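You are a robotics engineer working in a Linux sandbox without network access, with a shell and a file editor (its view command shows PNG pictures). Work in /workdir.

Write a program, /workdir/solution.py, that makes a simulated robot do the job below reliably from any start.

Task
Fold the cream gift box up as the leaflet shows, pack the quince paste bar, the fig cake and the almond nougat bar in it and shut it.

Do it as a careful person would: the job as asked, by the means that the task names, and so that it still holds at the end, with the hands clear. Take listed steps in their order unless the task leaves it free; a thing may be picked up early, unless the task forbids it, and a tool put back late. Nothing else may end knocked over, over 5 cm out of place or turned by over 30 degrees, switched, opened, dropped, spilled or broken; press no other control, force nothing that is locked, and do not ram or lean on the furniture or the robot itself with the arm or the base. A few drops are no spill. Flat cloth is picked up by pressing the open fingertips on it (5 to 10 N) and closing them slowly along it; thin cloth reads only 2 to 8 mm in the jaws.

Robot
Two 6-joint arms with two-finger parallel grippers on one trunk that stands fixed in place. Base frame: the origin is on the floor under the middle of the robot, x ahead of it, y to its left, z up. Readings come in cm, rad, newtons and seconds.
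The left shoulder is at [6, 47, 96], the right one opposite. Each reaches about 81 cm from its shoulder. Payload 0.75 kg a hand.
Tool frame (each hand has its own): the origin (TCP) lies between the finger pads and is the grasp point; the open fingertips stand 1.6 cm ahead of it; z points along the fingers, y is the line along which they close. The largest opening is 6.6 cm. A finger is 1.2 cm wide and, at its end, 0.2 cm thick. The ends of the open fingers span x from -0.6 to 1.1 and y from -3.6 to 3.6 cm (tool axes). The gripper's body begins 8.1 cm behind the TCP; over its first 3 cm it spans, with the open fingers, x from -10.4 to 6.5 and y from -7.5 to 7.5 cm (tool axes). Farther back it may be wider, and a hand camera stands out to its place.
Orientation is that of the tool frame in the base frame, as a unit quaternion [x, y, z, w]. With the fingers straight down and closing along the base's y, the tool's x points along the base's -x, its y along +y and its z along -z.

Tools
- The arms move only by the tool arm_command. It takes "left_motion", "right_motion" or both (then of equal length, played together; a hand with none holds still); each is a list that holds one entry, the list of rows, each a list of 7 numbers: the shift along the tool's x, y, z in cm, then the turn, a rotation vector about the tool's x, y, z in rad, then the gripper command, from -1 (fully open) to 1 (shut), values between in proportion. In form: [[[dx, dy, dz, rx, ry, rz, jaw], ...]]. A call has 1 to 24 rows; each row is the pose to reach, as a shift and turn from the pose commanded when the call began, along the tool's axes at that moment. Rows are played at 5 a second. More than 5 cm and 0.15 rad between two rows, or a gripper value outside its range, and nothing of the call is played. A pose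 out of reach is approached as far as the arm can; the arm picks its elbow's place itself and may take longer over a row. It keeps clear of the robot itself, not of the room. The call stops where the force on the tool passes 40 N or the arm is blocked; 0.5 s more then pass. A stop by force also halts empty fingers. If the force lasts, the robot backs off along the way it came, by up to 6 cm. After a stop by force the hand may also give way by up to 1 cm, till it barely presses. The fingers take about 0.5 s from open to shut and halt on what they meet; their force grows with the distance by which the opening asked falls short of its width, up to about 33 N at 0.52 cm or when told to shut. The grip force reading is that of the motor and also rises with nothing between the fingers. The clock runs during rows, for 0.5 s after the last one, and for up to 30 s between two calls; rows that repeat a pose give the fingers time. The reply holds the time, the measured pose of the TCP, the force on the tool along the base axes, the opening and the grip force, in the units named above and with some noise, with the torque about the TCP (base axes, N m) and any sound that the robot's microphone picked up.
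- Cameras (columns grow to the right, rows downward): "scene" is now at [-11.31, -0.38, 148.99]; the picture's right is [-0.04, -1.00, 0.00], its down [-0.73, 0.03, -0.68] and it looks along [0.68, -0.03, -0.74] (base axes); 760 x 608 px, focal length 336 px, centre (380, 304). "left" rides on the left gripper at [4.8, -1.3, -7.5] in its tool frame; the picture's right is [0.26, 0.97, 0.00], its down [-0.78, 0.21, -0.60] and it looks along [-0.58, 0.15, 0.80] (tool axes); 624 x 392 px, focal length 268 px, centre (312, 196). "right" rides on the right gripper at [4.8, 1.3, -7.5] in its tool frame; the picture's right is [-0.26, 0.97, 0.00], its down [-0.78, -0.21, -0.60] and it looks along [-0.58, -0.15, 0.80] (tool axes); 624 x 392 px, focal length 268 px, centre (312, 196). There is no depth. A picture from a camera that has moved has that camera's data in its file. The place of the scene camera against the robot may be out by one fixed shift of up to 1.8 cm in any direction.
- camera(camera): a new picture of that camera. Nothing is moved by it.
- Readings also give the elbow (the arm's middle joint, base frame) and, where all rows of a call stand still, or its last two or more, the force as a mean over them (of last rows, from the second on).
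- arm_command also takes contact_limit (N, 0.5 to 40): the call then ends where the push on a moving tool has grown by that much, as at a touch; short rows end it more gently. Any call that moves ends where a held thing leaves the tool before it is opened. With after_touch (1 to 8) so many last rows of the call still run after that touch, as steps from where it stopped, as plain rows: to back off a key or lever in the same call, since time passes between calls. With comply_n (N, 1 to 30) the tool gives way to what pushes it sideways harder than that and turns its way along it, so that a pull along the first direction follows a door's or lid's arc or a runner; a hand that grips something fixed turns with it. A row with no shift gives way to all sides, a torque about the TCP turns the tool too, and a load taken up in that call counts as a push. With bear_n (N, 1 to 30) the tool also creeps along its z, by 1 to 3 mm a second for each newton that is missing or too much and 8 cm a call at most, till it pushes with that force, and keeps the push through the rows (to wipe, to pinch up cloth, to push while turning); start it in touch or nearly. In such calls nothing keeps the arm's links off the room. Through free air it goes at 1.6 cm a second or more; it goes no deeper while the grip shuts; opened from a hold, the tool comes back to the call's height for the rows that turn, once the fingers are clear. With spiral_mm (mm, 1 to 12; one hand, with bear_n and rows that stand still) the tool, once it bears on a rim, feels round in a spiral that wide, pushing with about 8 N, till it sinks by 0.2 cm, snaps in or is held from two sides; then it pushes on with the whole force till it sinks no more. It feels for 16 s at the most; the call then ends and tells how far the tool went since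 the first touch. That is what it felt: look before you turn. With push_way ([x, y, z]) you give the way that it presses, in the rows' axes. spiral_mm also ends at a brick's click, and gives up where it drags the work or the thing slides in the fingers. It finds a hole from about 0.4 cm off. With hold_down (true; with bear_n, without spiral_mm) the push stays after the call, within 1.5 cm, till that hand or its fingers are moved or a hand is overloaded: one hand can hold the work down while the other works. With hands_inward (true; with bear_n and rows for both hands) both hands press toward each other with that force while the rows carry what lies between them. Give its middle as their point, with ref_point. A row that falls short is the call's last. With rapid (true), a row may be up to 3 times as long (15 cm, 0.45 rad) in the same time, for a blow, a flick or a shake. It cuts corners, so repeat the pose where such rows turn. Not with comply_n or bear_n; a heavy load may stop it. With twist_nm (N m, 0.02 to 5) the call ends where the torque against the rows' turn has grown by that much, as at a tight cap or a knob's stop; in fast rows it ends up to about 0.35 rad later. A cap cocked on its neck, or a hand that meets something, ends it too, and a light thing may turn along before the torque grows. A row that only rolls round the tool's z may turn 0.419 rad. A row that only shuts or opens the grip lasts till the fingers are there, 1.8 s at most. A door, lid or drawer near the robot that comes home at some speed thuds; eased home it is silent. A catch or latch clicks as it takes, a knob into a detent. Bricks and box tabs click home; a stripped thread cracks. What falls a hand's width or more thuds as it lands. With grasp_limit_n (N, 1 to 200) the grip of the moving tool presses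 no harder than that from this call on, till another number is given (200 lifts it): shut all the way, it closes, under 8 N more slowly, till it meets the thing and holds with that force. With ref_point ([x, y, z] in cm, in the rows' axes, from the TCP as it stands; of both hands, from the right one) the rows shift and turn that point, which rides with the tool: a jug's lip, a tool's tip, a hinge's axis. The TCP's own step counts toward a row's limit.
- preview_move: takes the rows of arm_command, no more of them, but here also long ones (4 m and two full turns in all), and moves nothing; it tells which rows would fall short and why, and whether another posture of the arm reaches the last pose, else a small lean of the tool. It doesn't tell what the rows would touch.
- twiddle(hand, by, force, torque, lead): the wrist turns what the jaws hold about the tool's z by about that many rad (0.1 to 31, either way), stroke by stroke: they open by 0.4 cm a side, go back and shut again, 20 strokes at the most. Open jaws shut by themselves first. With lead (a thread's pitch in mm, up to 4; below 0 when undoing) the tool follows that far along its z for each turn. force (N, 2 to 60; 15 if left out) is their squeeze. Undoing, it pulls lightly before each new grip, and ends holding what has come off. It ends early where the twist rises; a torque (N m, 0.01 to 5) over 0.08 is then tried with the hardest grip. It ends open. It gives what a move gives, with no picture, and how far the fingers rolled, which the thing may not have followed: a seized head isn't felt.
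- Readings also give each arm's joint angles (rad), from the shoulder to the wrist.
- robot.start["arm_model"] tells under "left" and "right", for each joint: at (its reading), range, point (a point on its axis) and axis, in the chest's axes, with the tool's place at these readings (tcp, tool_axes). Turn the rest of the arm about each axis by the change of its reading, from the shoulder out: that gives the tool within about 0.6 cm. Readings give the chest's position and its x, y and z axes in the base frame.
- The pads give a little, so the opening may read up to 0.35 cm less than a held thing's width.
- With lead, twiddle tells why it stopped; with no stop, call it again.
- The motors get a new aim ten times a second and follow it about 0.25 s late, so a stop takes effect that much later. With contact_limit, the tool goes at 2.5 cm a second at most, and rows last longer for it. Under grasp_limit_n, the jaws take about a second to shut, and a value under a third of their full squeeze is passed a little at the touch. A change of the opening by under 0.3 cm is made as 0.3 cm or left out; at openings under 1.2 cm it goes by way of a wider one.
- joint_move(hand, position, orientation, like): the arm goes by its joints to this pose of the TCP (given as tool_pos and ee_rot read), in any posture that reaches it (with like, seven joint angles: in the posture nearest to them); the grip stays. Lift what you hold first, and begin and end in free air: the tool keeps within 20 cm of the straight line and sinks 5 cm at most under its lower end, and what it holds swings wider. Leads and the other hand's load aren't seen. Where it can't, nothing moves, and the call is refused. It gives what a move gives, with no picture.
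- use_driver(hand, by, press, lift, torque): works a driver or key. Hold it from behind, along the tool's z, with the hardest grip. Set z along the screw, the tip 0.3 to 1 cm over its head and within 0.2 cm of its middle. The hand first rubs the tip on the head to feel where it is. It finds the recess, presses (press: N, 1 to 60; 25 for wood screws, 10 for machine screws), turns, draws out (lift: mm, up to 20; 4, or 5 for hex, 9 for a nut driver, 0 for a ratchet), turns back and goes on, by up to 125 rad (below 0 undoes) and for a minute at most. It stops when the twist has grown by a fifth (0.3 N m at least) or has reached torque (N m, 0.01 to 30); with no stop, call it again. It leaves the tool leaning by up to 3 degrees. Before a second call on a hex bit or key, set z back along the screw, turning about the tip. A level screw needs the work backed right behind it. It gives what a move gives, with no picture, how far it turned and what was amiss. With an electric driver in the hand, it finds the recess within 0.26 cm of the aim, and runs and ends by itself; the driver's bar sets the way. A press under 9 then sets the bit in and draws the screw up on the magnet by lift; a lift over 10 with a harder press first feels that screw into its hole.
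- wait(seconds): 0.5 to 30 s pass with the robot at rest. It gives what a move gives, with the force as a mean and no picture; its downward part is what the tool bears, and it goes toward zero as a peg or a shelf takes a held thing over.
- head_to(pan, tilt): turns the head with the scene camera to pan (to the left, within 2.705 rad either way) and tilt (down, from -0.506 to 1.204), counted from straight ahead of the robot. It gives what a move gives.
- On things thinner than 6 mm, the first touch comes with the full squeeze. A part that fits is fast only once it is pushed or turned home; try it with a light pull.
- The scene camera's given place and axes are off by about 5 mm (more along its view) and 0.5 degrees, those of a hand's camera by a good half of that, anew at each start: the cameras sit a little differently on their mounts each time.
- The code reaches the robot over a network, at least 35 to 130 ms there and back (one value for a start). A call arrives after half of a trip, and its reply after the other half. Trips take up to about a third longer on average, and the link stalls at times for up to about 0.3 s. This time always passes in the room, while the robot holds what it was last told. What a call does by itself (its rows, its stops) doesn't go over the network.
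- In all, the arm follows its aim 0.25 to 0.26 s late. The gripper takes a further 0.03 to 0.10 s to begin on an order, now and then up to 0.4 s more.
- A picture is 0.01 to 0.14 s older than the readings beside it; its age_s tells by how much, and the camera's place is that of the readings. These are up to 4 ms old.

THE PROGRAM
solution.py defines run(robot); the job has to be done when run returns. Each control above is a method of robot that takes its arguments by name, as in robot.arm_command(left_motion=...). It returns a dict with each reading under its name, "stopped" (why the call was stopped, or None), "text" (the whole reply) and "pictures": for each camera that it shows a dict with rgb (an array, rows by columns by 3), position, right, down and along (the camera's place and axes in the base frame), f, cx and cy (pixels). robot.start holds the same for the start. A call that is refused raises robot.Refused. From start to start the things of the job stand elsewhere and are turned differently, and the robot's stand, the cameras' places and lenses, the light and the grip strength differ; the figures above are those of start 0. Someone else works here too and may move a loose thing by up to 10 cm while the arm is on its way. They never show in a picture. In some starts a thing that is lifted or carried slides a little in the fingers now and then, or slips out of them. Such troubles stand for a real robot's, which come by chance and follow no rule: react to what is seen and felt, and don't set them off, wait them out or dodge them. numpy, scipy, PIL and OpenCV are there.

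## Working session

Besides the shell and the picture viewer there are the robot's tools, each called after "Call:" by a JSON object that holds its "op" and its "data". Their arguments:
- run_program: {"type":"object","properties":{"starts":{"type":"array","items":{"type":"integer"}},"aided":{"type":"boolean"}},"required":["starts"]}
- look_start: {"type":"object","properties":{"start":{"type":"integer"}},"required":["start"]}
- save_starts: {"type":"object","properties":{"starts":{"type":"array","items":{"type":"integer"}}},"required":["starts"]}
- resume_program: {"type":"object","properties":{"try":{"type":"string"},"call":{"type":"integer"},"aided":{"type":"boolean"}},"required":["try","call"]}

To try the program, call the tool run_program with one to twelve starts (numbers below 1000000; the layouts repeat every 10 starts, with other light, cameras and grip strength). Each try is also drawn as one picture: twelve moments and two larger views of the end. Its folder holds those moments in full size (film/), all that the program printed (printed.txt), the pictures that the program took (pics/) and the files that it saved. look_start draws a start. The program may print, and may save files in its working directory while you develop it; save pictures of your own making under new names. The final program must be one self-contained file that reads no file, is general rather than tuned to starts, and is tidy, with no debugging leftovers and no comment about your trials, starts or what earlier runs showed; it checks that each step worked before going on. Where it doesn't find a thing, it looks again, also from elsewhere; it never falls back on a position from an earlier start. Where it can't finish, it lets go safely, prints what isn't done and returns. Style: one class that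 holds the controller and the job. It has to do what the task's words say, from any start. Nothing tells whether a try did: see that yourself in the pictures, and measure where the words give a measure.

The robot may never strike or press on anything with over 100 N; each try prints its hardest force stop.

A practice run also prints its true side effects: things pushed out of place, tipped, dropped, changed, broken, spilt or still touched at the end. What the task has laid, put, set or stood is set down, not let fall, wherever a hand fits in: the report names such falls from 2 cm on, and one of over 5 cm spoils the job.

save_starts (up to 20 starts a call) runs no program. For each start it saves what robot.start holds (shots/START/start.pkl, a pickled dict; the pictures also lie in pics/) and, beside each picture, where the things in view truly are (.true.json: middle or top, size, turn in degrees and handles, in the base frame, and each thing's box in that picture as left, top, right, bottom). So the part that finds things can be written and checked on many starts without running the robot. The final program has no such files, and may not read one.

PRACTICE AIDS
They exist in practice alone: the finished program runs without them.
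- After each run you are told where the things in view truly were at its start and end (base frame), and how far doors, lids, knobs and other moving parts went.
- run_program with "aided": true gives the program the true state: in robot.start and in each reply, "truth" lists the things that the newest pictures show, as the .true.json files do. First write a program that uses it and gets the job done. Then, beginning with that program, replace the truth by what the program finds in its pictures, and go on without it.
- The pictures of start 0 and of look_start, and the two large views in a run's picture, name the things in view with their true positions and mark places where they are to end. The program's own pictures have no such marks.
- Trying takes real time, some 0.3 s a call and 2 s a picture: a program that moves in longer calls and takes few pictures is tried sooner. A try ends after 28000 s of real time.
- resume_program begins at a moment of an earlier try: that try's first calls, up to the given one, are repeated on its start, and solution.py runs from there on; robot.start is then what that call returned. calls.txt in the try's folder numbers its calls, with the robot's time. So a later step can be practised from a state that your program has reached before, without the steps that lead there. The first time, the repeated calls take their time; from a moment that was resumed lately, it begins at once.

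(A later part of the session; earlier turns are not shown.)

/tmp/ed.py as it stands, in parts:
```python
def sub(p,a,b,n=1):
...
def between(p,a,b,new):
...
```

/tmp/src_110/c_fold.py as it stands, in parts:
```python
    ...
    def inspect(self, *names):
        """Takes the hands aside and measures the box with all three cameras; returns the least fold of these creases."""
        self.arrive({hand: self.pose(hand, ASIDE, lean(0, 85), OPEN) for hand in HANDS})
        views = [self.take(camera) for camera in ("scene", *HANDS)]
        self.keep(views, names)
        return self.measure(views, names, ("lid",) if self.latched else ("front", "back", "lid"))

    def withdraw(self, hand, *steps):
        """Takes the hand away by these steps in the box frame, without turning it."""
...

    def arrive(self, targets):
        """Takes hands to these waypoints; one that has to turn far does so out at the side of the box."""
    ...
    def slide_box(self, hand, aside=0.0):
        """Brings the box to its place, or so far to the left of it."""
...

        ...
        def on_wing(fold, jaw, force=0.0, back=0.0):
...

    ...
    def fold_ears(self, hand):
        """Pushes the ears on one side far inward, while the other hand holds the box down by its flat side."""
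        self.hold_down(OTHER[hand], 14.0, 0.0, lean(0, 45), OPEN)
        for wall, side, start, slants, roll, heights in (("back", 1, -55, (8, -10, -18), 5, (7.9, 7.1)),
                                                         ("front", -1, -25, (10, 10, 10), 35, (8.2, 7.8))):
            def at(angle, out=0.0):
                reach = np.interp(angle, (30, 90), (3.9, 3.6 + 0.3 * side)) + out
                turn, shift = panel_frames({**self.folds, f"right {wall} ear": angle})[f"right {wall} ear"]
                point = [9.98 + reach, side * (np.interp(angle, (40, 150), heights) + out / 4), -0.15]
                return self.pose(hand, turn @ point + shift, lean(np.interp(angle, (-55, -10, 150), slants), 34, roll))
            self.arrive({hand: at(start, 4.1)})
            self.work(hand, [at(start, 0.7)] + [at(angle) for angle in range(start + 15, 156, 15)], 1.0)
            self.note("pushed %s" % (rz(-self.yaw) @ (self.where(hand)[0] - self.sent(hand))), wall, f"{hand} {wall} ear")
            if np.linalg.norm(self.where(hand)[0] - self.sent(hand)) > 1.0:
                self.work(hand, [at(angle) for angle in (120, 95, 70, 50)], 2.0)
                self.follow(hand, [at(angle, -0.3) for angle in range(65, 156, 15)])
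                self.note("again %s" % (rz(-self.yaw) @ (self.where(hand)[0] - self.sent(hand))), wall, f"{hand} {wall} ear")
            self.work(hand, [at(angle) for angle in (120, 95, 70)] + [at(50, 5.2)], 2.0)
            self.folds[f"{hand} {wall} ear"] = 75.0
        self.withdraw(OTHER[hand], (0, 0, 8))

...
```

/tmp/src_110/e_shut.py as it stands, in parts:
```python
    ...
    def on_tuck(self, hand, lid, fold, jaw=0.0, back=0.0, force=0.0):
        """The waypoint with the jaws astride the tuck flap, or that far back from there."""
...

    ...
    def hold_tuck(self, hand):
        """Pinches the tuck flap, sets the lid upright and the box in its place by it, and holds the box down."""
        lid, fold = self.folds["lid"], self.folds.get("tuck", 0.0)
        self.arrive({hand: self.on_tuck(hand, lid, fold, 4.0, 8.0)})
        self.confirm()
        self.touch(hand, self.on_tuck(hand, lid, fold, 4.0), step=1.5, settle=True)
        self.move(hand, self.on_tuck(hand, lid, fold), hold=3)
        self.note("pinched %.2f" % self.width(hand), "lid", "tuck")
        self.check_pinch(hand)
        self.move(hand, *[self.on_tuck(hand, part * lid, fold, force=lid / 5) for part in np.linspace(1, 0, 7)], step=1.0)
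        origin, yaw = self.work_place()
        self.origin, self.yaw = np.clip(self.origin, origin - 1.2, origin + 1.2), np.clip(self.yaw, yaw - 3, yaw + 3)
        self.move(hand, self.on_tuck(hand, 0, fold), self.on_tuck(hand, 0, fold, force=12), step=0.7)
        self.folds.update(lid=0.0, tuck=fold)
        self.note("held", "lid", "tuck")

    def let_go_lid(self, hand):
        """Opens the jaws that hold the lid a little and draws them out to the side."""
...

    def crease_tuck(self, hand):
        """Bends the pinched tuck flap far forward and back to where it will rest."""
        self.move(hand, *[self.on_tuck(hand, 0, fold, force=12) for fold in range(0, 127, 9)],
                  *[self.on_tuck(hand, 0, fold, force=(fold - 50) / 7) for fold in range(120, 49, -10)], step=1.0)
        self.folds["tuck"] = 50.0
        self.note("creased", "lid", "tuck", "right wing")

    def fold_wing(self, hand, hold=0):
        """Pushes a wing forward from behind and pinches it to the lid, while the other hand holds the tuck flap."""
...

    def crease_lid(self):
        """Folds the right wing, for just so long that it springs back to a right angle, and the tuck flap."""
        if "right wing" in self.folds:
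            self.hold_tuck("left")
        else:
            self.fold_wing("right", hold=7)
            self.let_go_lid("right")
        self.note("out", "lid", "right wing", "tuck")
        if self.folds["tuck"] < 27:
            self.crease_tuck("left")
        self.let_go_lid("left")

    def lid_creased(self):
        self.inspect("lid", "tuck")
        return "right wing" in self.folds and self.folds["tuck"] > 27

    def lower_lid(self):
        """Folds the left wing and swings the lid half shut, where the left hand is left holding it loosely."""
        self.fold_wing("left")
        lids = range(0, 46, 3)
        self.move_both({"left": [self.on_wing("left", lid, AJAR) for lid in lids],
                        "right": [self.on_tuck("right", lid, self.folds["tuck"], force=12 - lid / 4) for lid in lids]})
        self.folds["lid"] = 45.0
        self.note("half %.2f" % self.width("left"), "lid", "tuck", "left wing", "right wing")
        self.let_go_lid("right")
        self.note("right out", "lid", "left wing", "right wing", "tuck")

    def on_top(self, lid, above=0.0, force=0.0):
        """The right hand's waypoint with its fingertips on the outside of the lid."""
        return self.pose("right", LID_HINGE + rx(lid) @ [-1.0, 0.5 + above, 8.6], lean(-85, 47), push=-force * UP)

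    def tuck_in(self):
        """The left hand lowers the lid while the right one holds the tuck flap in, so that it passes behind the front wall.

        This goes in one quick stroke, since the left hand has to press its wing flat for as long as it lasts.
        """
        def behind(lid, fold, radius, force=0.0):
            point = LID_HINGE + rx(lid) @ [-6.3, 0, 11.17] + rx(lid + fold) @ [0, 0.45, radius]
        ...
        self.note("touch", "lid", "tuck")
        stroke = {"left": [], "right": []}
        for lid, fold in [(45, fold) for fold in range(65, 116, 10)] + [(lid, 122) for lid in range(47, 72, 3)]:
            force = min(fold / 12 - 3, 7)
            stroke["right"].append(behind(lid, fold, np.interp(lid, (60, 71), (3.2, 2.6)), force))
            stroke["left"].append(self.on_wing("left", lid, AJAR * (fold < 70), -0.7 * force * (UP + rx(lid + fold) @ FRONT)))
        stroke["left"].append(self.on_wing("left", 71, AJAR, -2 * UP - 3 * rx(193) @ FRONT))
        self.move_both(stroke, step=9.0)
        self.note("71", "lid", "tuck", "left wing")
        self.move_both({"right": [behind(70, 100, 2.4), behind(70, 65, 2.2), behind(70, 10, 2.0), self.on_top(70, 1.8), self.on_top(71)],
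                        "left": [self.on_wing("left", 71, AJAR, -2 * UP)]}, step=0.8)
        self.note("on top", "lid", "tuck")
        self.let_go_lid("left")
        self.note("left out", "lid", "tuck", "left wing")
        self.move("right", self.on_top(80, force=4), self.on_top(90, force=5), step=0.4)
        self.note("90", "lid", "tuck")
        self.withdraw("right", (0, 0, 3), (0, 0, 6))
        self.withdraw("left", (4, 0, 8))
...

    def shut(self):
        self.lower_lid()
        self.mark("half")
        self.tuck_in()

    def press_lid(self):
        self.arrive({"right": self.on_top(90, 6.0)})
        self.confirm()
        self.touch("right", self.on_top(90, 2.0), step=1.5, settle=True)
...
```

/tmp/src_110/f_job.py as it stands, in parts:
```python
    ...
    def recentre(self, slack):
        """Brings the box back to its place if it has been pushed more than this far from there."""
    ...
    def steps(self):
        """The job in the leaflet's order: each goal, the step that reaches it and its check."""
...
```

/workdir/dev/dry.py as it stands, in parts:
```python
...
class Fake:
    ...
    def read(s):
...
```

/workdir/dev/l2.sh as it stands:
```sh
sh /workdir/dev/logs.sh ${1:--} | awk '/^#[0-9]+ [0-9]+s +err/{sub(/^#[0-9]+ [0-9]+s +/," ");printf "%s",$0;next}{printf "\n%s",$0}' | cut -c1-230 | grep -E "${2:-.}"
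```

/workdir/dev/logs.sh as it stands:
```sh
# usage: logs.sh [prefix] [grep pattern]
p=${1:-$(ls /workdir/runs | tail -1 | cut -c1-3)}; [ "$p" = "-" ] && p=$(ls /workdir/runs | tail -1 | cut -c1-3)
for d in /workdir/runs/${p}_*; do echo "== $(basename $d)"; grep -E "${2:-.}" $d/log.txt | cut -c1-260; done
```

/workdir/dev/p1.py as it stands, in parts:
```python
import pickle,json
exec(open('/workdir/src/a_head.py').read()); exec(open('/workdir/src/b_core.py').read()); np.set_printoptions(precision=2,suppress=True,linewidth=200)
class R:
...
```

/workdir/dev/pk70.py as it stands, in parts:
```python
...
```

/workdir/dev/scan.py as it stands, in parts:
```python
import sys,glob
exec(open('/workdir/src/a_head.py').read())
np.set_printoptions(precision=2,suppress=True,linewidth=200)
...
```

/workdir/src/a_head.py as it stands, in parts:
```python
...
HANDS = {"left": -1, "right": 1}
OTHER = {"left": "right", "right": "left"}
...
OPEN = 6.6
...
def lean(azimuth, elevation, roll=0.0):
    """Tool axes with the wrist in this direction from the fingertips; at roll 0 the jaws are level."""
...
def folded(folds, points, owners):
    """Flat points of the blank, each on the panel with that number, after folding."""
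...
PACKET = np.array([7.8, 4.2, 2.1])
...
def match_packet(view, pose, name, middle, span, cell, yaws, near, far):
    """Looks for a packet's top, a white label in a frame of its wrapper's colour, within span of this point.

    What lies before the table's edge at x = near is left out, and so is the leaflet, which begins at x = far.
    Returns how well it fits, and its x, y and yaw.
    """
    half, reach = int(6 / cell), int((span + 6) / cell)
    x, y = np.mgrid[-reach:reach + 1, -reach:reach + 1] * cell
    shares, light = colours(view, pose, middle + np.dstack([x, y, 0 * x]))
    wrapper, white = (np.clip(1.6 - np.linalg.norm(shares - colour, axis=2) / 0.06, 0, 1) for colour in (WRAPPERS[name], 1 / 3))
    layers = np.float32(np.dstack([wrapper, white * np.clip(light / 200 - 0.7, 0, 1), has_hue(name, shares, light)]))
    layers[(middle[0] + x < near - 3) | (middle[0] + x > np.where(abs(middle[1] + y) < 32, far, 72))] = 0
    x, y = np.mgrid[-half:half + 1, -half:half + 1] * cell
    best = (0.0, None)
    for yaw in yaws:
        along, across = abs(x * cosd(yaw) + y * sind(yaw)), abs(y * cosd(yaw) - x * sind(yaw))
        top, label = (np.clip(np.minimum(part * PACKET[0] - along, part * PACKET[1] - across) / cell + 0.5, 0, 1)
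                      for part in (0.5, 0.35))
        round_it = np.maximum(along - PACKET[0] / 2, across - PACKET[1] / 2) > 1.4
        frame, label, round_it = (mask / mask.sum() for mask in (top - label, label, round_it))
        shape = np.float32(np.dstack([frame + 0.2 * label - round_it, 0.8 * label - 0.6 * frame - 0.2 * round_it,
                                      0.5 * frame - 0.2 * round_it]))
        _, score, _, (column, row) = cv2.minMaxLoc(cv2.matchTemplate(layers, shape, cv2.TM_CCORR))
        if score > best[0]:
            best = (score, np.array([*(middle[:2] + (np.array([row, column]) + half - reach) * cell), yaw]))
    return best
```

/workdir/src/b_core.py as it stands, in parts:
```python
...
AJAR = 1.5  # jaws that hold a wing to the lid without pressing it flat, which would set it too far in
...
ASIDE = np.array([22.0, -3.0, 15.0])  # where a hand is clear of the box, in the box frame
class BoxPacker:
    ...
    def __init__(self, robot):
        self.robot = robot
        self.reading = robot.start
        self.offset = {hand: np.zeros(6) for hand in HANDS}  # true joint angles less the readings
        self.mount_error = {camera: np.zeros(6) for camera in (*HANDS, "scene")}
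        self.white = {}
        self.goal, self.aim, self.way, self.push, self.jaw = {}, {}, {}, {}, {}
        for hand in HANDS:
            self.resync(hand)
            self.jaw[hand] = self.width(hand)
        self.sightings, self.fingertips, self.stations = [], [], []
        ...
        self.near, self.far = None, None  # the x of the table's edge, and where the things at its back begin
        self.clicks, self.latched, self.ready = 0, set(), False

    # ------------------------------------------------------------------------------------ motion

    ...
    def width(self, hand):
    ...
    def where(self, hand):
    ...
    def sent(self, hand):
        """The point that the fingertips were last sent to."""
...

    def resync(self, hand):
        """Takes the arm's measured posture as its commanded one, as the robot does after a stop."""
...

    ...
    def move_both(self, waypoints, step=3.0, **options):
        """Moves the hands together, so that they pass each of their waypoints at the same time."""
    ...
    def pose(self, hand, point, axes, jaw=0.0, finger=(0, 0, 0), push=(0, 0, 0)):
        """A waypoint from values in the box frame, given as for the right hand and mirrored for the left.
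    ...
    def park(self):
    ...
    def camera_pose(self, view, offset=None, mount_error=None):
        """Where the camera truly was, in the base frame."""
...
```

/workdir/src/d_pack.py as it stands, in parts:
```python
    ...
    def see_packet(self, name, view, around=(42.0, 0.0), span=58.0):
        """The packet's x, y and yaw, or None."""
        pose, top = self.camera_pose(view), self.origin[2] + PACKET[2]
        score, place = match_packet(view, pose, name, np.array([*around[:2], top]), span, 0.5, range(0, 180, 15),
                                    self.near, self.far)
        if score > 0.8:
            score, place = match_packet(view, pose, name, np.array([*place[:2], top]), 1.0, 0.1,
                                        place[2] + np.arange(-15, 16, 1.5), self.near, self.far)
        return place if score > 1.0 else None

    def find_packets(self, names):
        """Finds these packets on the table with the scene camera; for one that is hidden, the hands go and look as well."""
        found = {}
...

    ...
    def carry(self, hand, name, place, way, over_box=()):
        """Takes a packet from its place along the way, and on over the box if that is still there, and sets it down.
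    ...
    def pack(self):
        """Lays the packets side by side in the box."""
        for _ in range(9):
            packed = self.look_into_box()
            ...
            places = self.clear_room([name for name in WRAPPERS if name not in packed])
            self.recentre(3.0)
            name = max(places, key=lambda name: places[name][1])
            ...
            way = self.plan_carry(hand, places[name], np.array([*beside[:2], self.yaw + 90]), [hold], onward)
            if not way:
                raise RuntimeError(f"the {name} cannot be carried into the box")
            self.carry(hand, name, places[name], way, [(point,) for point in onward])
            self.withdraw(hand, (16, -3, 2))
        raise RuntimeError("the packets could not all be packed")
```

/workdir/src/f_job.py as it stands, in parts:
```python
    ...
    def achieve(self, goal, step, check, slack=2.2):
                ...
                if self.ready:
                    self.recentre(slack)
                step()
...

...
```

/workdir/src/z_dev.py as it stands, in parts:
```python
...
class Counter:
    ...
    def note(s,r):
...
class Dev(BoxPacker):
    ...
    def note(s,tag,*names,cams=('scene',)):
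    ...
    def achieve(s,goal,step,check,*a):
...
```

```bash
cd /workdir && python3 - <<'E'
exec(open('/tmp/ed.py').read())
sub('src/a_head.py','(middle[0] + x < near - 3)','(middle[0] + x < near)')
sub('src/a_head.py',"What lies before the table's edge at x = near is left out, and so is the leaflet, which begins at x = far.","What lies before x = near is left out, and so is the leaflet, which begins at x = far.")
between('src/d_pack.py','''        pose, top = self.camera_pose(view), self.origin[2] + PACKET[2]''','    def find_packets','''        pose, top = self.camera_pose(view), self.origin[2] + PACKET[2]
        limits = (0.0 if view["camera"] in HANDS else self.near - 3, self.far)
        score, place = match_packet(view, pose, name, np.array([*around[:2], top]), span, 0.5, range(0, 180, 15), *limits)
        if score > 0.8:
            score, place = match_packet(view, pose, name, np.array([*place[:2], top]), 1.0, 0.1,
                                        place[2] + np.arange(-15, 16, 1.5), *limits)
        return place if score > 1.0 else None

''')
sub('src/d_pack.py','''        """Lays the packets side by side in the box."""
''','''        """Lays the packets side by side in the box; the box is slid toward a hand that cannot reach the free place."""
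        slack = 3.0
''')
sub('src/d_pack.py','self.recentre(3.0)','self.recentre(slack)')
sub('src/d_pack.py','''            if not way:
                raise RuntimeError(f"the {name} cannot be carried into the box")
            self.carry(hand, name, places[name], way, [(point,) for point in onward])
            self.withdraw(hand, (16, -3, 2))
''','''            if way:
                self.carry(hand, name, places[name], way, [(point,) for point in onward])
                self.withdraw(hand, (16, -3, 2))
            else:
                self.slide_box(OTHER[hand], -5.0 * HANDS[hand])
                slack = 8.0
''')
E
python3 dev/pk70.py | tail -2; (python3 dev/dragsim2.py 0 60 & python3 dev/dragsim.py 5 60; wait); python3 dev/mk.py dev/full.py
```

```text
105 {'qui': array([41.4, 46. , 55.5]), 'fig': array([52.6, 45.9, 49.5]), 'alm': array([ 56.8, -47.2, 130.5])}
113 {'qui': array([41.4, 46. , 55.5]), 'fig': array([52.6, 45.9, 51. ]), 'alm': array([ 56.8, -47.2, 130.5])}
Counter({'ok': 60}) drags mean 2.8 max 6 jumps [0.07 0.07 0.07 0.08 0.08 0.08 0.08 0.09]
Counter({'ok': 60}) drags mean 3.0 max 6 jumps [0.07 0.07 0.07 0.07 0.07 0.07 0.07 0.08]
```

Call:
{"op": "run_program", "data": {"starts": [70,72,79], "aided": true}}

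```text
start 70: the program ran to its end; ended at 1011 s after 630 calls; force stops 0; side effects: none; picture: runs/111_start70/film.png
truly, at the start (base frame, cm): cream gift box middle [48.4, -1.8, 74.1], turned 120.0 degrees; quince paste bar middle [40.0, 30.3, 75.0], turned 85.0 degrees; cream gift box inside top [48.1, -2.0, 74.3], turned 120.0 degrees; fig cake middle [51.2, 41.6, 75.0], turned -37.0 degrees; almond nougat bar middle [66.9, -39.6, 75.0], turned 100.0 degrees; cream gift box right inner wall middle [38.9, 14.5, 74.1], turned to 0.0 degrees (shut 90.0, open 0.0); cream gift box lid middle [34.1, -10.3, 74.1], turned to -0.0 degrees (shut 90.0, open 0.0); cream gift box tuck flap middle [27.3, -14.2, 74.1], turned to -0.0 degrees (shut 90.0, open 0.0); cream gift box right wall top middle [40.3, 11.9, 74.1], turned to 0.0 degrees (shut 90.0, open 0.0); cream gift box left lid wing middle [39.6, -19.9, 74.1], turned to 0.0 degrees (shut 90.0, open 0.0); cream gift box back wall middle [41.2, -6.1, 74.1], turned to -0.0 degrees (shut 90.0, open 0.0); cream gift box right outer wall middle [41.9, 9.4, 74.1], turned to 0.0 degrees (shut 90.0, open 0.0); cream gift box right lid wing middle [28.3, -0.7, 74.1], turned to 0.0 degrees (shut 90.0, open 0.0); cream gift box right front ear middle [49.2, 13.1, 74.1], turned to -0.0 degrees (shut 90.0, open 0.0); cream gift box right back ear middle [35.0, 4.8, 74.1], turned to 0.0 degrees (shut 90.0, open 0.0); cream gift box left back ear middle [47.6, -16.8, 74.1], turned to 0.0 degrees (shut 90.0, open 0.0)
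truly, at the end (base frame, cm): cream gift box middle [37.0, 10.9, 74.2], turned -62.0 degrees; quince paste bar middle [37.1, 11.8, 75.4], turned 25.0 degrees; cream gift box inside top [37.4, 11.1, 74.3], turned -62.0 degrees; fig cake middle [35.0, 16.2, 75.3], turned 27.0 degrees; almond nougat bar middle [39.9, 6.6, 75.4], turned -150.0 degrees; cream gift box left lid wing middle [35.0, 19.7, 84.5], turned to 103.1 degrees (shut 90.0, open 0.0); cream gift box left wall top middle [32.3, 19.7, 79.4], turned to 93.6 degrees (shut 90.0, open 0.0); cream gift box left outer wall middle [32.2, 20.0, 76.8], turned to 89.5 degrees (shut 90.0, open 0.0); cream gift box left inner wall middle [32.5, 19.4, 76.8], turned to 85.6 degrees (shut 90.0, open 0.0); cream gift box tuck flap middle [37.4, 11.1, 90.4], turned to 69.3 degrees (shut 90.0, open 0.0); cream gift box lid middle [40.8, 12.9, 84.8], turned to 14.7 degrees (shut 90.0, open 0.0); cream gift box back wall middle [42.1, 13.6, 76.8], turned to 90.6 degrees (shut 90.0, open 0.0); cream gift box front wall middle [32.0, 8.2, 76.8], turned to 89.6 degrees (shut 90.0, open 0.0); cream gift box right lid wing middle [43.7, 3.5, 84.5], turned to 75.9 degrees (shut 90.0, open 0.0)
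truly, parts that move: cream gift box right inner wall turns from 90 (shut) to 0 (open) degrees: 0 at the start, 0 to 110.6 on the way, 85.3 at the end; cream gift box lid turns from 90 (shut) to 0 (open) degrees: -0 at the start, -0 to 31.8 on the way, 14.7 at the end; cream gift box tuck flap turns from 90 (shut) to 0 (open) degrees: -0 at the start, -1.6 to 119.8 on the way, 69.3 at the end; cream gift box right wall top turns from 90 (shut) to 0 (open) degrees: 0 at the start, -0.1 to 97 on the way, 94.9 at the end; cream gift box left lid wing turns from 90 (shut) to 0 (open) degrees: 0 at the start, -6.6 to 172 on the way, 103.1 at the end; cream gift box back wall turns from 90 (shut) to 0 (open) degrees: -0 at the start, -0 to 93.8 on the way, 90.6 at the end; cream gift box right outer wall turns from 90 (shut) to 0 (open) degrees: 0 at the start, -0.1 to 90.5 on the way, 89.5 at the end; cream gift box right lid wing turns from 90 (shut) to 0 (open) degrees: 0 at the start, -1.5 to 172 on the way, 75.9 at the end

start 72: the program ran to its end; ended at 902 s after 594 calls; force stops 0; side effects: none; picture: runs/111_start72/film.png
truly, at the start (base frame, cm): cream gift box middle [36.6, -7.9, 74.1], turned -44.0 degrees; quince paste bar middle [27.1, 31.3, 75.0], turned 73.0 degrees; cream gift box inside top [36.8, -7.6, 74.3], turned -44.0 degrees; fig cake middle [53.3, 30.1, 75.0], turned 14.0 degrees; almond nougat bar middle [26.2, -26.9, 75.0], turned -43.0 degrees; cream gift box front wall middle [30.7, -13.9, 74.1], turned to 0.0 degrees (shut 90.0, open 0.0); cream gift box right front ear middle [39.8, -22.5, 74.1], turned to -0.0 degrees (shut 90.0, open 0.0); cream gift box left back ear middle [33.4, 6.8, 74.1], turned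 to 0.0 degrees (shut 90.0, open 0.0); cream gift box left lid wing middle [40.3, 11.9, 74.1], turned to 0.0 degrees (shut 90.0, open 0.0); cream gift box left front ear middle [21.8, -5.1, 74.1], turned to -0.0 degrees (shut 90.0, open 0.0); cream gift box right outer wall middle [45.9, -16.9, 74.1], turned to -0.0 degrees (shut 90.0, open 0.0); cream gift box left inner wall middle [23.0, 5.3, 74.1], turned to 0.0 degrees (shut 90.0, open 0.0); cream gift box left wall top middle [25.1, 3.3, 74.1], turned to 0.0 degrees (shut 90.0, open 0.0); cream gift box right wall top middle [48.0, -19.0, 74.1], turned to 0.0 degrees (shut 90.0, open 0.0); cream gift box left outer wall middle [27.2, 1.2, 74.1], turned to -0.0 degrees (shut 90.0, open 0.0); cream gift box back wall middle [42.4, -1.8, 74.1], turned to -0.0 degrees (shut 90.0, open 0.0)
truly, at the end (base frame, cm): cream gift box right wall top middle [37.3, -10.0, 79.4], turned to 92.6 degrees (shut 90.0, open 0.0); cream gift box left wall top middle [37.8, 10.1, 79.4], turned to 93.3 degrees (shut 90.0, open 0.0); cream gift box right outer wall middle [37.3, -10.3, 76.8], turned to 89.5 degrees (shut 90.0, open 0.0); cream gift box right inner wall middle [37.3, -9.6, 76.8], turned to 86.6 degrees (shut 90.0, open 0.0); cream gift box left outer wall middle [37.8, 10.4, 76.8], turned to 89.5 degrees (shut 90.0, open 0.0); cream gift box left inner wall middle [37.8, 9.7, 76.8], turned to 85.9 degrees (shut 90.0, open 0.0)
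truly, parts that move: cream gift box front wall turns from 90 (shut) to 0 (open) degrees: 0 at the start, 0 to 137.5 on the way, 89.2 at the end; cream gift box right front ear turns from 90 (shut) to 0 (open) degrees: -0 at the start, -2.2 to 151.4 on the way, 89.5 at the end; cream gift box left back ear turns from 90 (shut) to 0 (open) degrees: 0 at the start, -34.1 to 153.8 on the way, 89.5 at the end; cream gift box left lid wing turns from 90 (shut) to 0 (open) degrees: 0 at the start, -6.1 to 172 on the way, 98.4 at the end; cream gift box left front ear turns from 90 (shut) to 0 (open) degrees: -0 at the start, -2.6 to 153 on the way, 89.5 at the end; cream gift box right outer wall turns from 90 (shut) to 0 (open) degrees: -0 at the start, -0.1 to 90.5 on the way, 89.5 at the end; cream gift box left inner wall turns from 90 (shut) to 0 (open) degrees: 0 at the start, 0 to 109.9 on the way, 85.9 at the end; cream gift box left wall top turns from 90 (shut) to 0 (open) degrees: 0 at the start, 0 to 97.9 on the way, 93.3 at the end

start 79: the program ran to its end; ended at 939 s after 601 calls; force stops 1, the hardest at 40 N; side effects: none; picture: runs/111_start79/film.png
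truly, at the start (base frame, cm): cream gift box middle [32.5, 8.6, 74.1], turned -163.0 degrees; quince paste bar middle [30.5, 33.7, 75.0], turned -9.0 degrees; cream gift box inside top [32.6, 8.2, 74.3], turned -163.0 degrees; fig cake middle [51.5, 35.0, 75.0], turned -149.0 degrees; almond nougat bar middle [42.2, -29.0, 75.0], turned 20.0 degrees; cream gift box right back ear middle [23.0, -3.0, 74.1], turned to 0.0 degrees (shut 90.0, open 0.0); cream gift box right lid wing middle [26.9, -10.7, 74.1], turned to 0.0 degrees (shut 90.0, open 0.0); cream gift box back wall middle [35.0, 0.6, 74.1], turned to -0.0 degrees (shut 90.0, open 0.0); cream gift box lid middle [37.5, -7.3, 74.1], turned to -0.0 degrees (shut 90.0, open 0.0); cream gift box right outer wall middle [20.1, 4.7, 74.1], turned to -0.0 degrees (shut 90.0, open 0.0); cream gift box tuck flap middle [39.8, -14.8, 74.1], turned to -0.0 degrees (shut 90.0, open 0.0); cream gift box left lid wing middle [48.1, -4.1, 74.1], turned to 0.0 degrees (shut 90.0, open 0.0); cream gift box left front ear middle [41.9, 20.3, 74.1], turned to -0.0 degrees (shut 90.0, open 0.0); cream gift box left back ear middle [46.9, 4.5, 74.1], turned to 0.0 degrees (shut 90.0, open 0.0); cream gift box front wall middle [30.0, 16.6, 74.1], turned to 0.0 degrees (shut 90.0, open 0.0); cream gift box left outer wall middle [44.9, 12.5, 74.1], turned to -0.0 degrees (shut 90.0, open 0.0)
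truly, at the end (base frame, cm): cream gift box left wall top middle [38.3, 10.1, 79.4], turned to 93.2 degrees (shut 90.0, open 0.0); cream gift box right wall top middle [37.5, -9.9, 79.4], turned to 93.5 degrees (shut 90.0, open 0.0); cream gift box left outer wall middle [38.3, 10.4, 76.8], turned to 89.5 degrees (shut 90.0, open 0.0); cream gift box right outer wall middle [37.5, -10.3, 76.8], turned to 89.5 degrees (shut 90.0, open 0.0); cream gift box left inner wall middle [38.3, 9.7, 76.8], turned to 86.0 degrees (shut 90.0, open 0.0); cream gift box right inner wall middle [37.5, -9.5, 76.8], turned to 85.7 degrees (shut 90.0, open 0.0)
truly, parts that move: cream gift box right back ear turns from 90 (shut) to 0 (open) degrees: 0 at the start, -58.6 to 155.5 on the way, 89.5 at the end; cream gift box right lid wing turns from 90 (shut) to 0 (open) degrees: 0 at the start, -1.5 to 172 on the way, 95.2 at the end; cream gift box back wall turns from 90 (shut) to 0 (open) degrees: -0 at the start, -0 to 91.5 on the way, 91.4 at the end; cream gift box lid turns from 90 (shut) to 0 (open) degrees: -0 at the start, -2.1 to 91 on the way, 91 at the end; cream gift box right outer wall turns from 90 (shut) to 0 (open) degrees: -0 at the start, -0.1 to 90.5 on the way, 89.5 at the end; cream gift box tuck flap turns from 90 (shut) to 0 (open) degrees: -0 at the start, -0.7 to 118.4 on the way, 88.5 at the end; cream gift box left lid wing turns from 90 (shut) to 0 (open) degrees: 0 at the start, -3.1 to 172 on the way, 98.6 at the end; cream gift box left front ear turns from 90 (shut) to 0 (open) degrees: -0 at the start, -2.7 to 147.5 on the way, 89.5 at the end
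```

```bash
cd /workdir && sh dev/logs.sh - "PRINT|TEXT.*stop|MOVED|FAILED|failed|END|again"; sed -n '/MARK packing/,$p' runs/$(ls runs | tail -3 | head -1)/log.txt | cut -c1-220 | head -70
```

```text
== 111_start70
#544 860s PRINT shutting the lid: the right hand has missed the card
#552 876s MARK shutting_lid_failed
#559 888s PRINT shutting the lid: the right hand has missed the card
#567 904s MARK shutting_lid_failed+
#624 993s MARK shutting_lid_failed++
#624 993s PRINT shutting the lid: the right arm is too short
#626 1002s PRINT Giving up, since the right arm is too short. Not done: shutting the lid, pressing the lid home.
#630 1011s    END lid:15 tuck:69 Lwing:103 Rwing:76 box [37.0, 10.9, 74.2] -62.0 F [3 2 2] [1 6 3]
== 111_start72
#590 897s PRINT The box is folded, packed and shut.
#594 902s    END lid:? tuck:? Lwing:98 Rwing:95 box [37.5, 0.0, 74.1] -91.0 F [1 4 0] [-1  4  0]
== 111_start79
   #66 TEXT ['stopped in row 22 (right hand): the force on the tool passed its limit at 40 N (the readings are from after the stop); the commanded pose is now the measured one']
#597 933s PRINT The box is folded, packed and shut.
#601 939s    END lid:? tuck:? Lwing:99 Rwing:95 box [37.9, 0.1, 74.1] -92.0 F [1 5 1] [-1  5  1]
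#498 780s MARK packing
#505 792s    pinched 0.21 lid:7 tuck:-1 box [37.0, 0.1, 74.1] -92.0 F [-3 -5  1] [0 0 0]
#508 796s    held lid:2 tuck:-1 box [36.9, 0.2, 74.2] -93.0 F [-1 -3 17] [0 0 1]
#523 818s    136 lid:1 Rwing:148 box [36.7, 0.3, 74.2] -95.0 F [-1  0 17] [ 6 -8  3]
#526 824s    out lid:2 Rwing:95 tuck:-1 box [37.1, 0.1, 74.2] -92.0 F [-1 -1 17] [-2  7 -5]
#529 834s    creased lid:4 tuck:47 Rwing:95 box [37.1, 0.1, 74.1] -92.0 F [ 0  0 -2] [-1  3 -4]
#537 846s    INSPECT at [37.5  0.1] err [0.45 0.05] 0.6 front:88/90 back:88/89 lid:8/4 tuck:68/47
#537 846s MARK creasing_lid's_flaps
#541 857s    confirm bare 0.07
#544 860s    pinched 0.00 lid:3 tuck:47 box [37.7, 0.7, 74.1] -89.0 F [0 1 0] [ 2 -2  0]
#544 860s PRINT shutting the lid: the right hand has missed the card
#552 876s    INSPECT at [38.2  0.7] err [0.15 0.  ] 1.0 front:88/? back:88/? lid:7/? tuck:90/?
#552 876s MARK shutting_lid_failed
#559 888s    pinched 0.00 lid:3 tuck:45 box [38.2, 1.1, 74.1] -87.0 F [-1 -1  2] [ 4 -5  3]
#559 888s PRINT shutting the lid: the right hand has missed the card
#567 904s    INSPECT at [38.4  1. ] err [ 0.16 -0.06] 0.8 front:88/? back:88/? lid:7/? tuck:41/? Rwing:94/76
#567 904s MARK shutting_lid_failed+
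#575 918s    pinched 0.21 lid:8 tuck:42 box [38.2, 1.1, 74.1] -87.0 F [-1  0  2] [1 0 1]
#578 921s    held lid:2 tuck:43 box [38.2, 1.1, 74.2] -87.0 F [-1 -1  0] [-1  0 17]
#594 945s    136 lid:3 Lwing:158 box [38.0, 1.0, 74.2] -85.0 F [-4 -6  3] [ 4  0 17]
#597 951s    half 1.38 lid:32 tuck:58 Lwing:172 Rwing:74 box [37.5, 0.9, 74.2] -89.0 F [ 4  5 11] [-3  4 10]
#599 955s    right out lid:31 Lwing:158 Rwing:75 tuck:59 box [37.2, 0.8, 74.2] -87.0 F [0 3 5] [-3  4 -7]
#599 955s MARK half
#605 966s    touch lid:30 tuck:82 box [37.1, 1.5, 74.2] -88.0 F [0 2 4] [-2  0  5]
#607 970s    71 lid:32 tuck:120 Lwing:172 box [37.3, 1.5, 74.2] -86.0 F [-5  9 35] [-3 -1  2]
#609 975s    on top lid:31 tuck:77 box [39.6, 1.6, 74.2] -68.0 F [-2  7 26] [-2  0  3]
#611 978s    left out lid:28 tuck:69 Lwing:155 box [36.9, 8.7, 74.2] -59.0 F [ 3  3 -1] [ 0 -1  2]
#615 981s    90 lid:27 tuck:? box [36.8, 8.7, 74.2] -59.0 F [ 2  2 -1] [0 0 7]
#618 985s    free lid:15 tuck:69 Lwing:103 Rwing:76 box [37.0, 10.9, 74.2] -62.0 F [ 2  3 -8] [ 0  0 -5]
#624 993s    INSPECT at [43.9 12.7] err [6.87 1.77] 0.8 front:88/90 back:88/91 lid:59/15 tuck:-0/69 Rwing:94/76 Lwing:94/103
#624 993s MARK shutting_lid_failed++
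#624 993s PRINT shutting the lid: the right arm is too short
#626 1002s PRINT Giving up, since the right arm is too short. Not done: shutting the lid, pressing the lid home.
#630 1011s    END lid:15 tuck:69 Lwing:103 Rwing:76 box [37.0, 10.9, 74.2] -62.0 F [3 2 2] [1 6 3]
```

```bash
cd /workdir && for d in runs/09[3-9]_* runs/10[1-3]_* runs/111_*; do [ -f $d/log.txt ] || continue; echo "$(basename $d) $(grep -E 'creased|INSPECT.*tuck' $d/log.txt | head -2 | sed -E 's/.*(creased[^b]*)box.*/\1/; s/.*err (\[[^]]*\] [-0-9.]+).*(lid:.*)/\1 \2/' | tr '\n' ' ') | $(grep -E 'pinched.*lid:|  held lid| half ' $d/log.txt | sed -E 's/^#[0-9]+ [0-9]+s +//; s/ box.*//' | head -5 | tr '\n' ';')"; done | cut -c1-300; sed -n '/MARK creasing/,$p' runs/111_start72/log.txt | cut -c1-200;  sed -n 55,75p runs/111_start79/calls.txt | tr '\n' ' '; grep -B3 -A3 "stopped in row" runs/111_start79/log.txt | cut -c1-200
```

```text
093_start37 [-0.63 -0.51] -0.8 lid:5/? tuck:50/52  | pinched 0.18 lid:6 tuck:0;held lid:1 tuck:-1 Lwing:-2;
094_start37 creased lid:6 tuck:45 Rwing:95  [-0.38 -0.43] -0.9 lid:10/? tuck:48/45  | pinched 0.18 lid:6 tuck:0;held lid:1 tuck:0;pinched 0.19 lid:7 tuck:52;held lid:1 tuck:49;half lid:33 tuck:55 Lwing:158 Rwing:95;
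095_start37 [-0.43 -0.58] -0.2 lid:8/6 tuck:51/50  | pinched 0.19 lid:6 tuck:53;held lid:0 tuck:50;
096_start37 [-0.82 -0.27] -0.4 lid:92/91 tuck:84/89  | pinched 0.19 lid:6 tuck:53;held lid:0 tuck:50;half lid:9 tuck:52 Lwing:152 Rwing:95;half lid:16 tuck:52 Lwing:155 Rwing:95;half lid:29 tuck:52 Lwing:156 Rwing:95;
097_start37 [-0.66 -0.4 ] -1.4 lid:98/87 tuck:85/92  | pinched 0.19 lid:6 tuck:52;held lid:0 tuck:52;half 1.49 lid:41 tuck:51 Lwing:157 Rwing:95;
098_start37 [-0.67 -0.2 ] -0.5 lid:96/91 tuck:85/89 [-0.66 -0.32] -0.5 lid:93/91 tuck:83/88  | pinched 0.19 lid:6 tuck:52;held lid:0 tuck:51;half 1.49 lid:42 tuck:51 Lwing:158 Rwing:95;
099_start37 [-0.73 -0.23] -0.7 lid:94/90 tuck:84/89 [-0.72 -0.22] -0.5 lid:92/90 tuck:83/90  | pinched 0.19 lid:39 tuck:71;held lid:23 tuck:50;half 1.34 lid:48 tuck:64 Lwing:157 Rwing:95;
101_start61 creased lid:8 tuck:44 Rwing:95  [ 0.18 -0.14] 0.2 lid:9/6 tuck:34/45  | pinched 0.19 lid:7 tuck:0;held lid:1 tuck:0;pinched 0.19 lid:8 tuck:37;held lid:7 tuck:28;pinched 0.19 lid:7 tuck:50;
101_start64 [ 0.38 -0.33] -0.8 lid:7/3 tuck:-5/-1 [ 0.4  -0.38] -0.9 lid:7/? tuck:-4/?  | pinched 0.20 lid:7 tuck:0;held lid:2 tuck:-1;pinched 0.22 lid:6 tuck:-4;held lid:0 tuck:-4;pinched 0.22 lid:6 tuck:-2;
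101_start65 creased lid:4 tuck:48 Rwing:95  [-0.05  0.07] 0.0 lid:6/4 tuck:53/48  | pinched 0.18 lid:4 tuck:0;held lid:-2 tuck:2;pinched 0.18 lid:4 tuck:56;held lid:-1 tuck:58;half 1.52 lid:42 tuck:56 Lwing:156 Rwing:95;
101_start68  | 
101_start69 [-0.18  0.2 ] -0.5 lid:7/2 tuck:-7/-2 [-0.16  0.15] -0.1 lid:4/? tuck:-4/?  | pinched 0.19 lid:5 tuck:0;held lid:0 tuck:0;pinched 0.19 lid:4 tuck:-4;held lid:-1 tuck:-4;pinched 0.19 lid:4 tuck:-3;
102_start64  | pinched lid:7 tuck:0 Rwing:-1;
103_start64 creased lid:3 tuck:48 Rwing:95  [ 0.46 -0.34] -0.8 lid:5/? tuck:53/?  | pinched 0.20 lid:7 tuck:0;held lid:1 tuck:0;pinched 0.20 lid:4 tuck:55;held lid:0 tuck:60;half 1.37 lid:42 tuck:55 Lwing:161 Rwing:95;
111_start70 creased lid:4 tuck:47 Rwing:95  [0.45 0.05] 0.6 lid:8/4 tuck:68/47  | pinched 0.21 lid:7 tuck:-1;held lid:2 tuck:-1;pinched 0.00 lid:3 tuck:47;pinched 0.00 lid:3 tuck:45;pinched 0.21 lid:8 tuck:42;
111_start72 creased lid:1 tuck:49 Rwing:95  [ 0.41 -0.68] -0.1 lid:3/1 tuck:47/49  | pinched 0.20 lid:5 tuck:0;held lid:0 tuck:0;pinched 0.21 lid:2 tuck:50;held lid:-2 tuck:56;half 1.55 lid:41 tuck:52 Lwing:160 Rwing:95;
111_start79 creased lid:2 tuck:47 Rwing:95  [-0.18  0.09] -0.2 lid:5/2 tuck:52/47  | pinched 0.18 lid:5 tuck:0;held lid:1 tuck:-1;pinched 0.18 lid:3 tuck:54;held lid:-2 tuck:58;half 1.45 lid:42 tuck:55 Lwing:158 Rwing:95;
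#521 786s MARK creasing_lid's_flaps
#526 797s    confirm bare 0.06
#529 801s    pinched 0.21 lid:2 tuck:50 box [37.0, 0.0, 74.1] -92.0 F [ 0  2 -1] [ 5 -4  3]
#532 804s    held lid:-2 tuck:56 box [37.0, 0.0, 74.2] -92.0 F [1 0 0] [ 4 -4 16]
#548 828s    136 lid:-3 Lwing:144 box [36.7, -0.1, 74.2] -90.0 F [-5 -7  2] [ 2  2 14]
#551 834s    half 1.55 lid:41 tuck:52 Lwing:160 Rwing:95 box [37.1, 0.2, 74.1] -92.0 F [0 2 4] [0 0 6]
#553 837s    right out lid:40 Lwing:158 Rwing:95 tuck:52 box [37.1, 0.2, 74.1] -92.0 F [0 1 4] [-2  2 -8]
#553 837s MARK half
#559 849s    touch lid:40 tuck:61 box [37.1, 0.2, 74.1] -92.0 F [0 0 3] [0 0 3]
#561 853s    71 lid:67 tuck:116 Lwing:160 box [37.5, 0.1, 74.1] -91.0 F [-2  3 10] [-2 -6  1]
#563 857s    on top lid:68 tuck:102 box [37.5, 0.0, 74.1] -91.0 F [-1  1  7] [-1  1  6]
#565 860s    left out lid:69 tuck:102 Lwing:98 box [37.5, 0.0, 74.1] -91.0 F [ 2  2 -7] [-1  1  5]
#567 863s    90 lid:91 tuck:89 box [37.5, 0.0, 74.1] -91.0 F [ 1  2 -7] [-1  1  6]
#570 866s    free lid:91 tuck:89 Lwing:98 Rwing:95 box [37.5, 0.0, 74.1] -91.0 F [ 1  4 -6] [ 0  0 -4]
#576 875s    INSPECT at [37.6 -0.7] err [ 0.06 -0.69] -0.4 front:88/89 back:88/91 lid:92/91 tuck:84/89
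#576 875s MARK shutting_lid
#583 887s    home [-0.71 -2.81  5.42] lid:91 tuck:88 box [37.5, 0.0, 74.1] -91.0 F [ 1  1 -2] [ 3 -1 21]
#590 897s    INSPECT at [37.6 -0.8] err [ 0.12 -0.76] -0.5 front:88/89 back:88/91 lid:91/91 tuck:84/88
#590 897s MARK pressing_lid_home
#590 897s PRINT The box is folded, packed and shut.
#594 902s    END lid:? tuck:? Lwing:98 Rwing:95 box [37.5, 0.0, 74.1] -91.0 F [1 4 0] [-1  4  0]
55 74.4 s arm_command 56 75.8 s arm_command 57 77.4 s arm_command 58 78.4 s arm_command 59 78.5 s camera 60 81.8 s arm_command 61 81.9 s camera 62 82.5 s camera 63 86.0 s arm_command 64 87.5 s arm_command 65 89.1 s arm_command 66 94.2 s arm_command 67 95.8 s arm_command 68 99.0 s arm_command 69 99.1 s camera 70 102.0 s arm_command 71 103.4 s arm_command 72 105.0 s arm_command 73 110.5 s arm_command 74 111.3 s arm_command 75 113.3 s arm_command #59 78s carry alm True [ 41.8 -28.6  19.5] -> [ 42. -46.] tilt 0 slant 0 lift 2.5 true [41.6, -46.1, 75.0] -50.0 0
#61 82s MARK cleared
#62 82s DRAG from [32.29  8.99] -162 turn 60 to [38.5  0. ] {'left': [-19.0, 0.0], 'right': [6.0, 24.5]} far 65.0
   #66 TEXT ['stopped in row 22 (right hand): the force on the tool passed its limit at 40 N (the readings are from after the stop); the commanded pose is now the measured one']
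#69 99s DRAG from [30.48  5.8 ] -128 turn 52 to [42.02  3.45] {'left': [-19.0, 0.0], 'right': [11.3, 18.0]} far 65.0
#77 117s DRAG from [35.75  2.9 ] -83 turn 7 to [42.02  3.45] {'left': [-19.0, 0.0], 'right': [19.0, 0.0]} far 65.0
#99 149s CAL n {'left': 7, 'right': 7, 'scene': 2} chi 0.93 max 2.8 box [36.2   1.97 74.05] -77.2 cpu 0.4
```

```bash
cd /workdir && python3 - <<'E'
exec(open('/tmp/ed.py').read())
sub('src/b_core.py','''    def resync(self, hand):''','''    def lag(self, hand):
        """How far the fingertips are from there."""
        return np.linalg.norm(self.where(hand)[0] - self.sent(hand))

    def resync(self, hand):''')
sub('src/c_fold.py','if np.linalg.norm(self.where(hand)[0] - self.sent(hand)) > 1.0:','if self.lag(hand) > 1.0:')
sub('src/b_core.py','''        self.clicks, self.latched, self.ready = 0, set(), False
''','''        self.clicks, self.latched, self.ready = 0, set(), False
        self.tuck_rest, self.wing_set = 0.0, False  # where the tuck flap rests, and whether the right wing is square
''')
sub('src/c_fold.py','''        self.arrive({hand: self.pose(hand, ASIDE, lean(0, 85), OPEN) for hand in HANDS})
        views''','''        try:
            self.arrive({hand: self.pose(hand, ASIDE, lean(0, 85), OPEN) for hand in HANDS})
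        except RuntimeError:
            self.park()
        views''')
sub('src/e_shut.py','''        lid, fold = self.folds["lid"], self.folds.get("tuck", 0.0)
''','''        lid, fold = max(self.folds["lid"] - 2, 2), self.tuck_rest
''')
sub('src/e_shut.py','''        self.folds["tuck"] = 50.0
''','''        self.folds["tuck"] = self.tuck_rest = 48.0
''')
between('src/e_shut.py','    def crease_lid','    def on_top','''    def crease_lid(self):
        """Folds the right wing, for just so long that it springs back to a right angle, and the tuck flap."""
        if self.wing_set:
            self.hold_tuck("left")
        else:
            self.fold_wing("right", hold=0 if "right wing" in self.folds else 7)
            self.let_go_lid("right")
            self.wing_set = True
        self.note("out", "lid", "right wing", "tuck")
        if self.tuck_rest < 25:
            self.crease_tuck("left")
        self.let_go_lid("left")

    def lid_creased(self):
        """Whether both flaps stay folded. The tuck flap is seen nearly edge on, so its angle is only told roughly."""
        self.inspect("lid", "tuck")
        if self.folds["tuck"] < 25:
            self.tuck_rest = max(self.folds["tuck"], 0.0)
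        self.folds["tuck"] = self.tuck_rest
        return self.wing_set and self.tuck_rest >= 25

    def lower_lid(self):
        """Folds the left wing and swings the lid half shut, where the left hand is left holding it loosely."""
        self.fold_wing("left")
        lids = range(0, 46, 3)
        self.move_both({"left": [self.on_wing("left", lid, AJAR) for lid in lids],
                        "right": [self.on_tuck("right", lid, self.tuck_rest, force=12 - lid / 4) for lid in lids]})
        self.note("half %.2f lag %.2f %.2f" % (self.width("left"), self.lag("left"), self.lag("right")), "lid", "tuck", "left wing", "right wing")
        blocked = self.lag("right") > 2.0
        self.let_go_lid("right")
        self.note("right out", "lid", "left wing", "right wing", "tuck")
        if blocked:
            self.let_go_lid("left")
            raise RuntimeError("the lid is caught on the box")
        self.folds["lid"] = 45.0

''')
sub('src/e_shut.py','''        self.note("71", "lid", "tuck", "left wing")
''','''        self.tuck_rest = 66.0
        self.note("71 lag %.2f" % self.lag("left"), "lid", "tuck", "left wing")
''')
sub('src/e_shut.py','''    def shut(self):
        self.lower_lid()
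''','''    def shut(self):
        """Shuts the lid. A try that fails may bend the right wing out again, so the next one folds it anew."""
        if not self.wing_set:
            self.crease_lid()
            self.lid_creased()
        self.wing_set = False
        self.lower_lid()
''')
E
grep -n "def is_shut" -A4 src/*.py; cat dev/shut.py; cat > dev/shut4.py <<'E'
def script(b):
    b.__dict__.update(PATCH)
    for st in b.steps()[-3:]: b.achieve(*st)
    b.note('END','lid','tuck','left wing','right wing')
PATCH={}
E
python3 dev/mk.py dev/shut4.py 111_start70 packing; FAR=62.5 sh dev/d.sh | grep -vE "\|"
```

```text
src/e_shut.py:154:    def is_shut(self):
src/e_shut.py-155-        self.inspect("lid", "tuck")
src/e_shut.py-156-        return self.folds["lid"] > 78 and self.folds["tuck"] > 76
def script(b):
    b.ready=True; b.inspect('lid')
    for st in b.steps()[-3:]:
        b.achieve(st[0],st[1],(lambda c=st[2]: c() or 1))
111_start70 call 498
dry ok, calls 133 time 163
```

Call:
{"op": "resume_program", "data": {"try": "111_start70", "call": 498, "aided": true}}

```text
start 70: the program ran to its end; ended at 961 s after 109 calls; force stops 0; side effects: none; picture: runs/112_start70/film.png
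truly, at the start (base frame, cm): cream gift box middle [48.4, -1.8, 74.1], turned 120.0 degrees; quince paste bar middle [40.0, 30.3, 75.0], turned 85.0 degrees; cream gift box inside top [48.1, -2.0, 74.3], turned 120.0 degrees; fig cake middle [51.2, 41.6, 75.0], turned -37.0 degrees; almond nougat bar middle [66.9, -39.6, 75.0], turned 100.0 degrees; cream gift box right inner wall middle [38.9, 14.5, 74.1], turned to 0.0 degrees (shut 90.0, open 0.0); cream gift box lid middle [34.1, -10.3, 74.1], turned to -0.0 degrees (shut 90.0, open 0.0); cream gift box tuck flap middle [27.3, -14.2, 74.1], turned to -0.0 degrees (shut 90.0, open 0.0); cream gift box right wall top middle [40.3, 11.9, 74.1], turned to 0.0 degrees (shut 90.0, open 0.0); cream gift box left lid wing middle [39.6, -19.9, 74.1], turned to 0.0 degrees (shut 90.0, open 0.0); cream gift box back wall middle [41.2, -6.1, 74.1], turned to -0.0 degrees (shut 90.0, open 0.0); cream gift box right outer wall middle [41.9, 9.4, 74.1], turned to 0.0 degrees (shut 90.0, open 0.0); cream gift box right lid wing middle [28.3, -0.7, 74.1], turned to 0.0 degrees (shut 90.0, open 0.0); cream gift box right front ear middle [49.2, 13.1, 74.1], turned to -0.0 degrees (shut 90.0, open 0.0); cream gift box right back ear middle [35.0, 4.8, 74.1], turned to 0.0 degrees (shut 90.0, open 0.0); cream gift box left back ear middle [47.6, -16.8, 74.1], turned to 0.0 degrees (shut 90.0, open 0.0)
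truly, at the end (base frame, cm): cream gift box left wall top middle [38.3, 10.6, 79.4], turned to 93.6 degrees (shut 90.0, open 0.0); cream gift box right wall top middle [37.4, -9.4, 79.4], turned to 92.7 degrees (shut 90.0, open 0.0); cream gift box left outer wall middle [38.3, 10.9, 76.8], turned to 89.5 degrees (shut 90.0, open 0.0); cream gift box right outer wall middle [37.4, -9.8, 76.8], turned to 89.5 degrees (shut 90.0, open 0.0); cream gift box left inner wall middle [38.3, 10.2, 76.8], turned to 85.6 degrees (shut 90.0, open 0.0); cream gift box left lid wing middle [38.2, 9.4, 77.3], turned to 99.5 degrees (shut 90.0, open 0.0); cream gift box right inner wall middle [37.4, -9.1, 76.8], turned to 86.5 degrees (shut 90.0, open 0.0); cream gift box right lid wing middle [37.4, -8.4, 77.3], turned to 95.3 degrees (shut 90.0, open 0.0); cream gift box lid middle [37.9, 0.6, 79.2], turned to 91.2 degrees (shut 90.0, open 0.0); cream gift box front wall middle [32.1, 0.8, 76.8], turned to 89.2 degrees (shut 90.0, open 0.0); cream gift box back wall middle [43.5, 0.3, 76.8], turned to 91.1 degrees (shut 90.0, open 0.0)
truly, parts that move: cream gift box right inner wall turns from 90 (shut) to 0 (open) degrees: 0 at the start, 0 to 110.6 on the way, 86.5 at the end; cream gift box lid turns from 90 (shut) to 0 (open) degrees: -0 at the start, -0.2 to 91.2 on the way, 91.2 at the end; cream gift box tuck flap turns from 90 (shut) to 0 (open) degrees: -0 at the start, -1.5 to 114.1 on the way, 88.3 at the end; cream gift box right wall top turns from 90 (shut) to 0 (open) degrees: 0 at the start, -0.1 to 97 on the way, 92.7 at the end; cream gift box left lid wing turns from 90 (shut) to 0 (open) degrees: 0 at the start, -6.6 to 172 on the way, 99.5 at the end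; cream gift box back wall turns from 90 (shut) to 0 (open) degrees: -0 at the start, -0 to 93.8 on the way, 91.1 at the end; cream gift box right outer wall turns from 90 (shut) to 0 (open) degrees: 0 at the start, -0.1 to 90.5 on the way, 89.5 at the end; cream gift box right lid wing turns from 90 (shut) to 0 (open) degrees: 0 at the start, -1.5 to 172 on the way, 95.3 at the end
```

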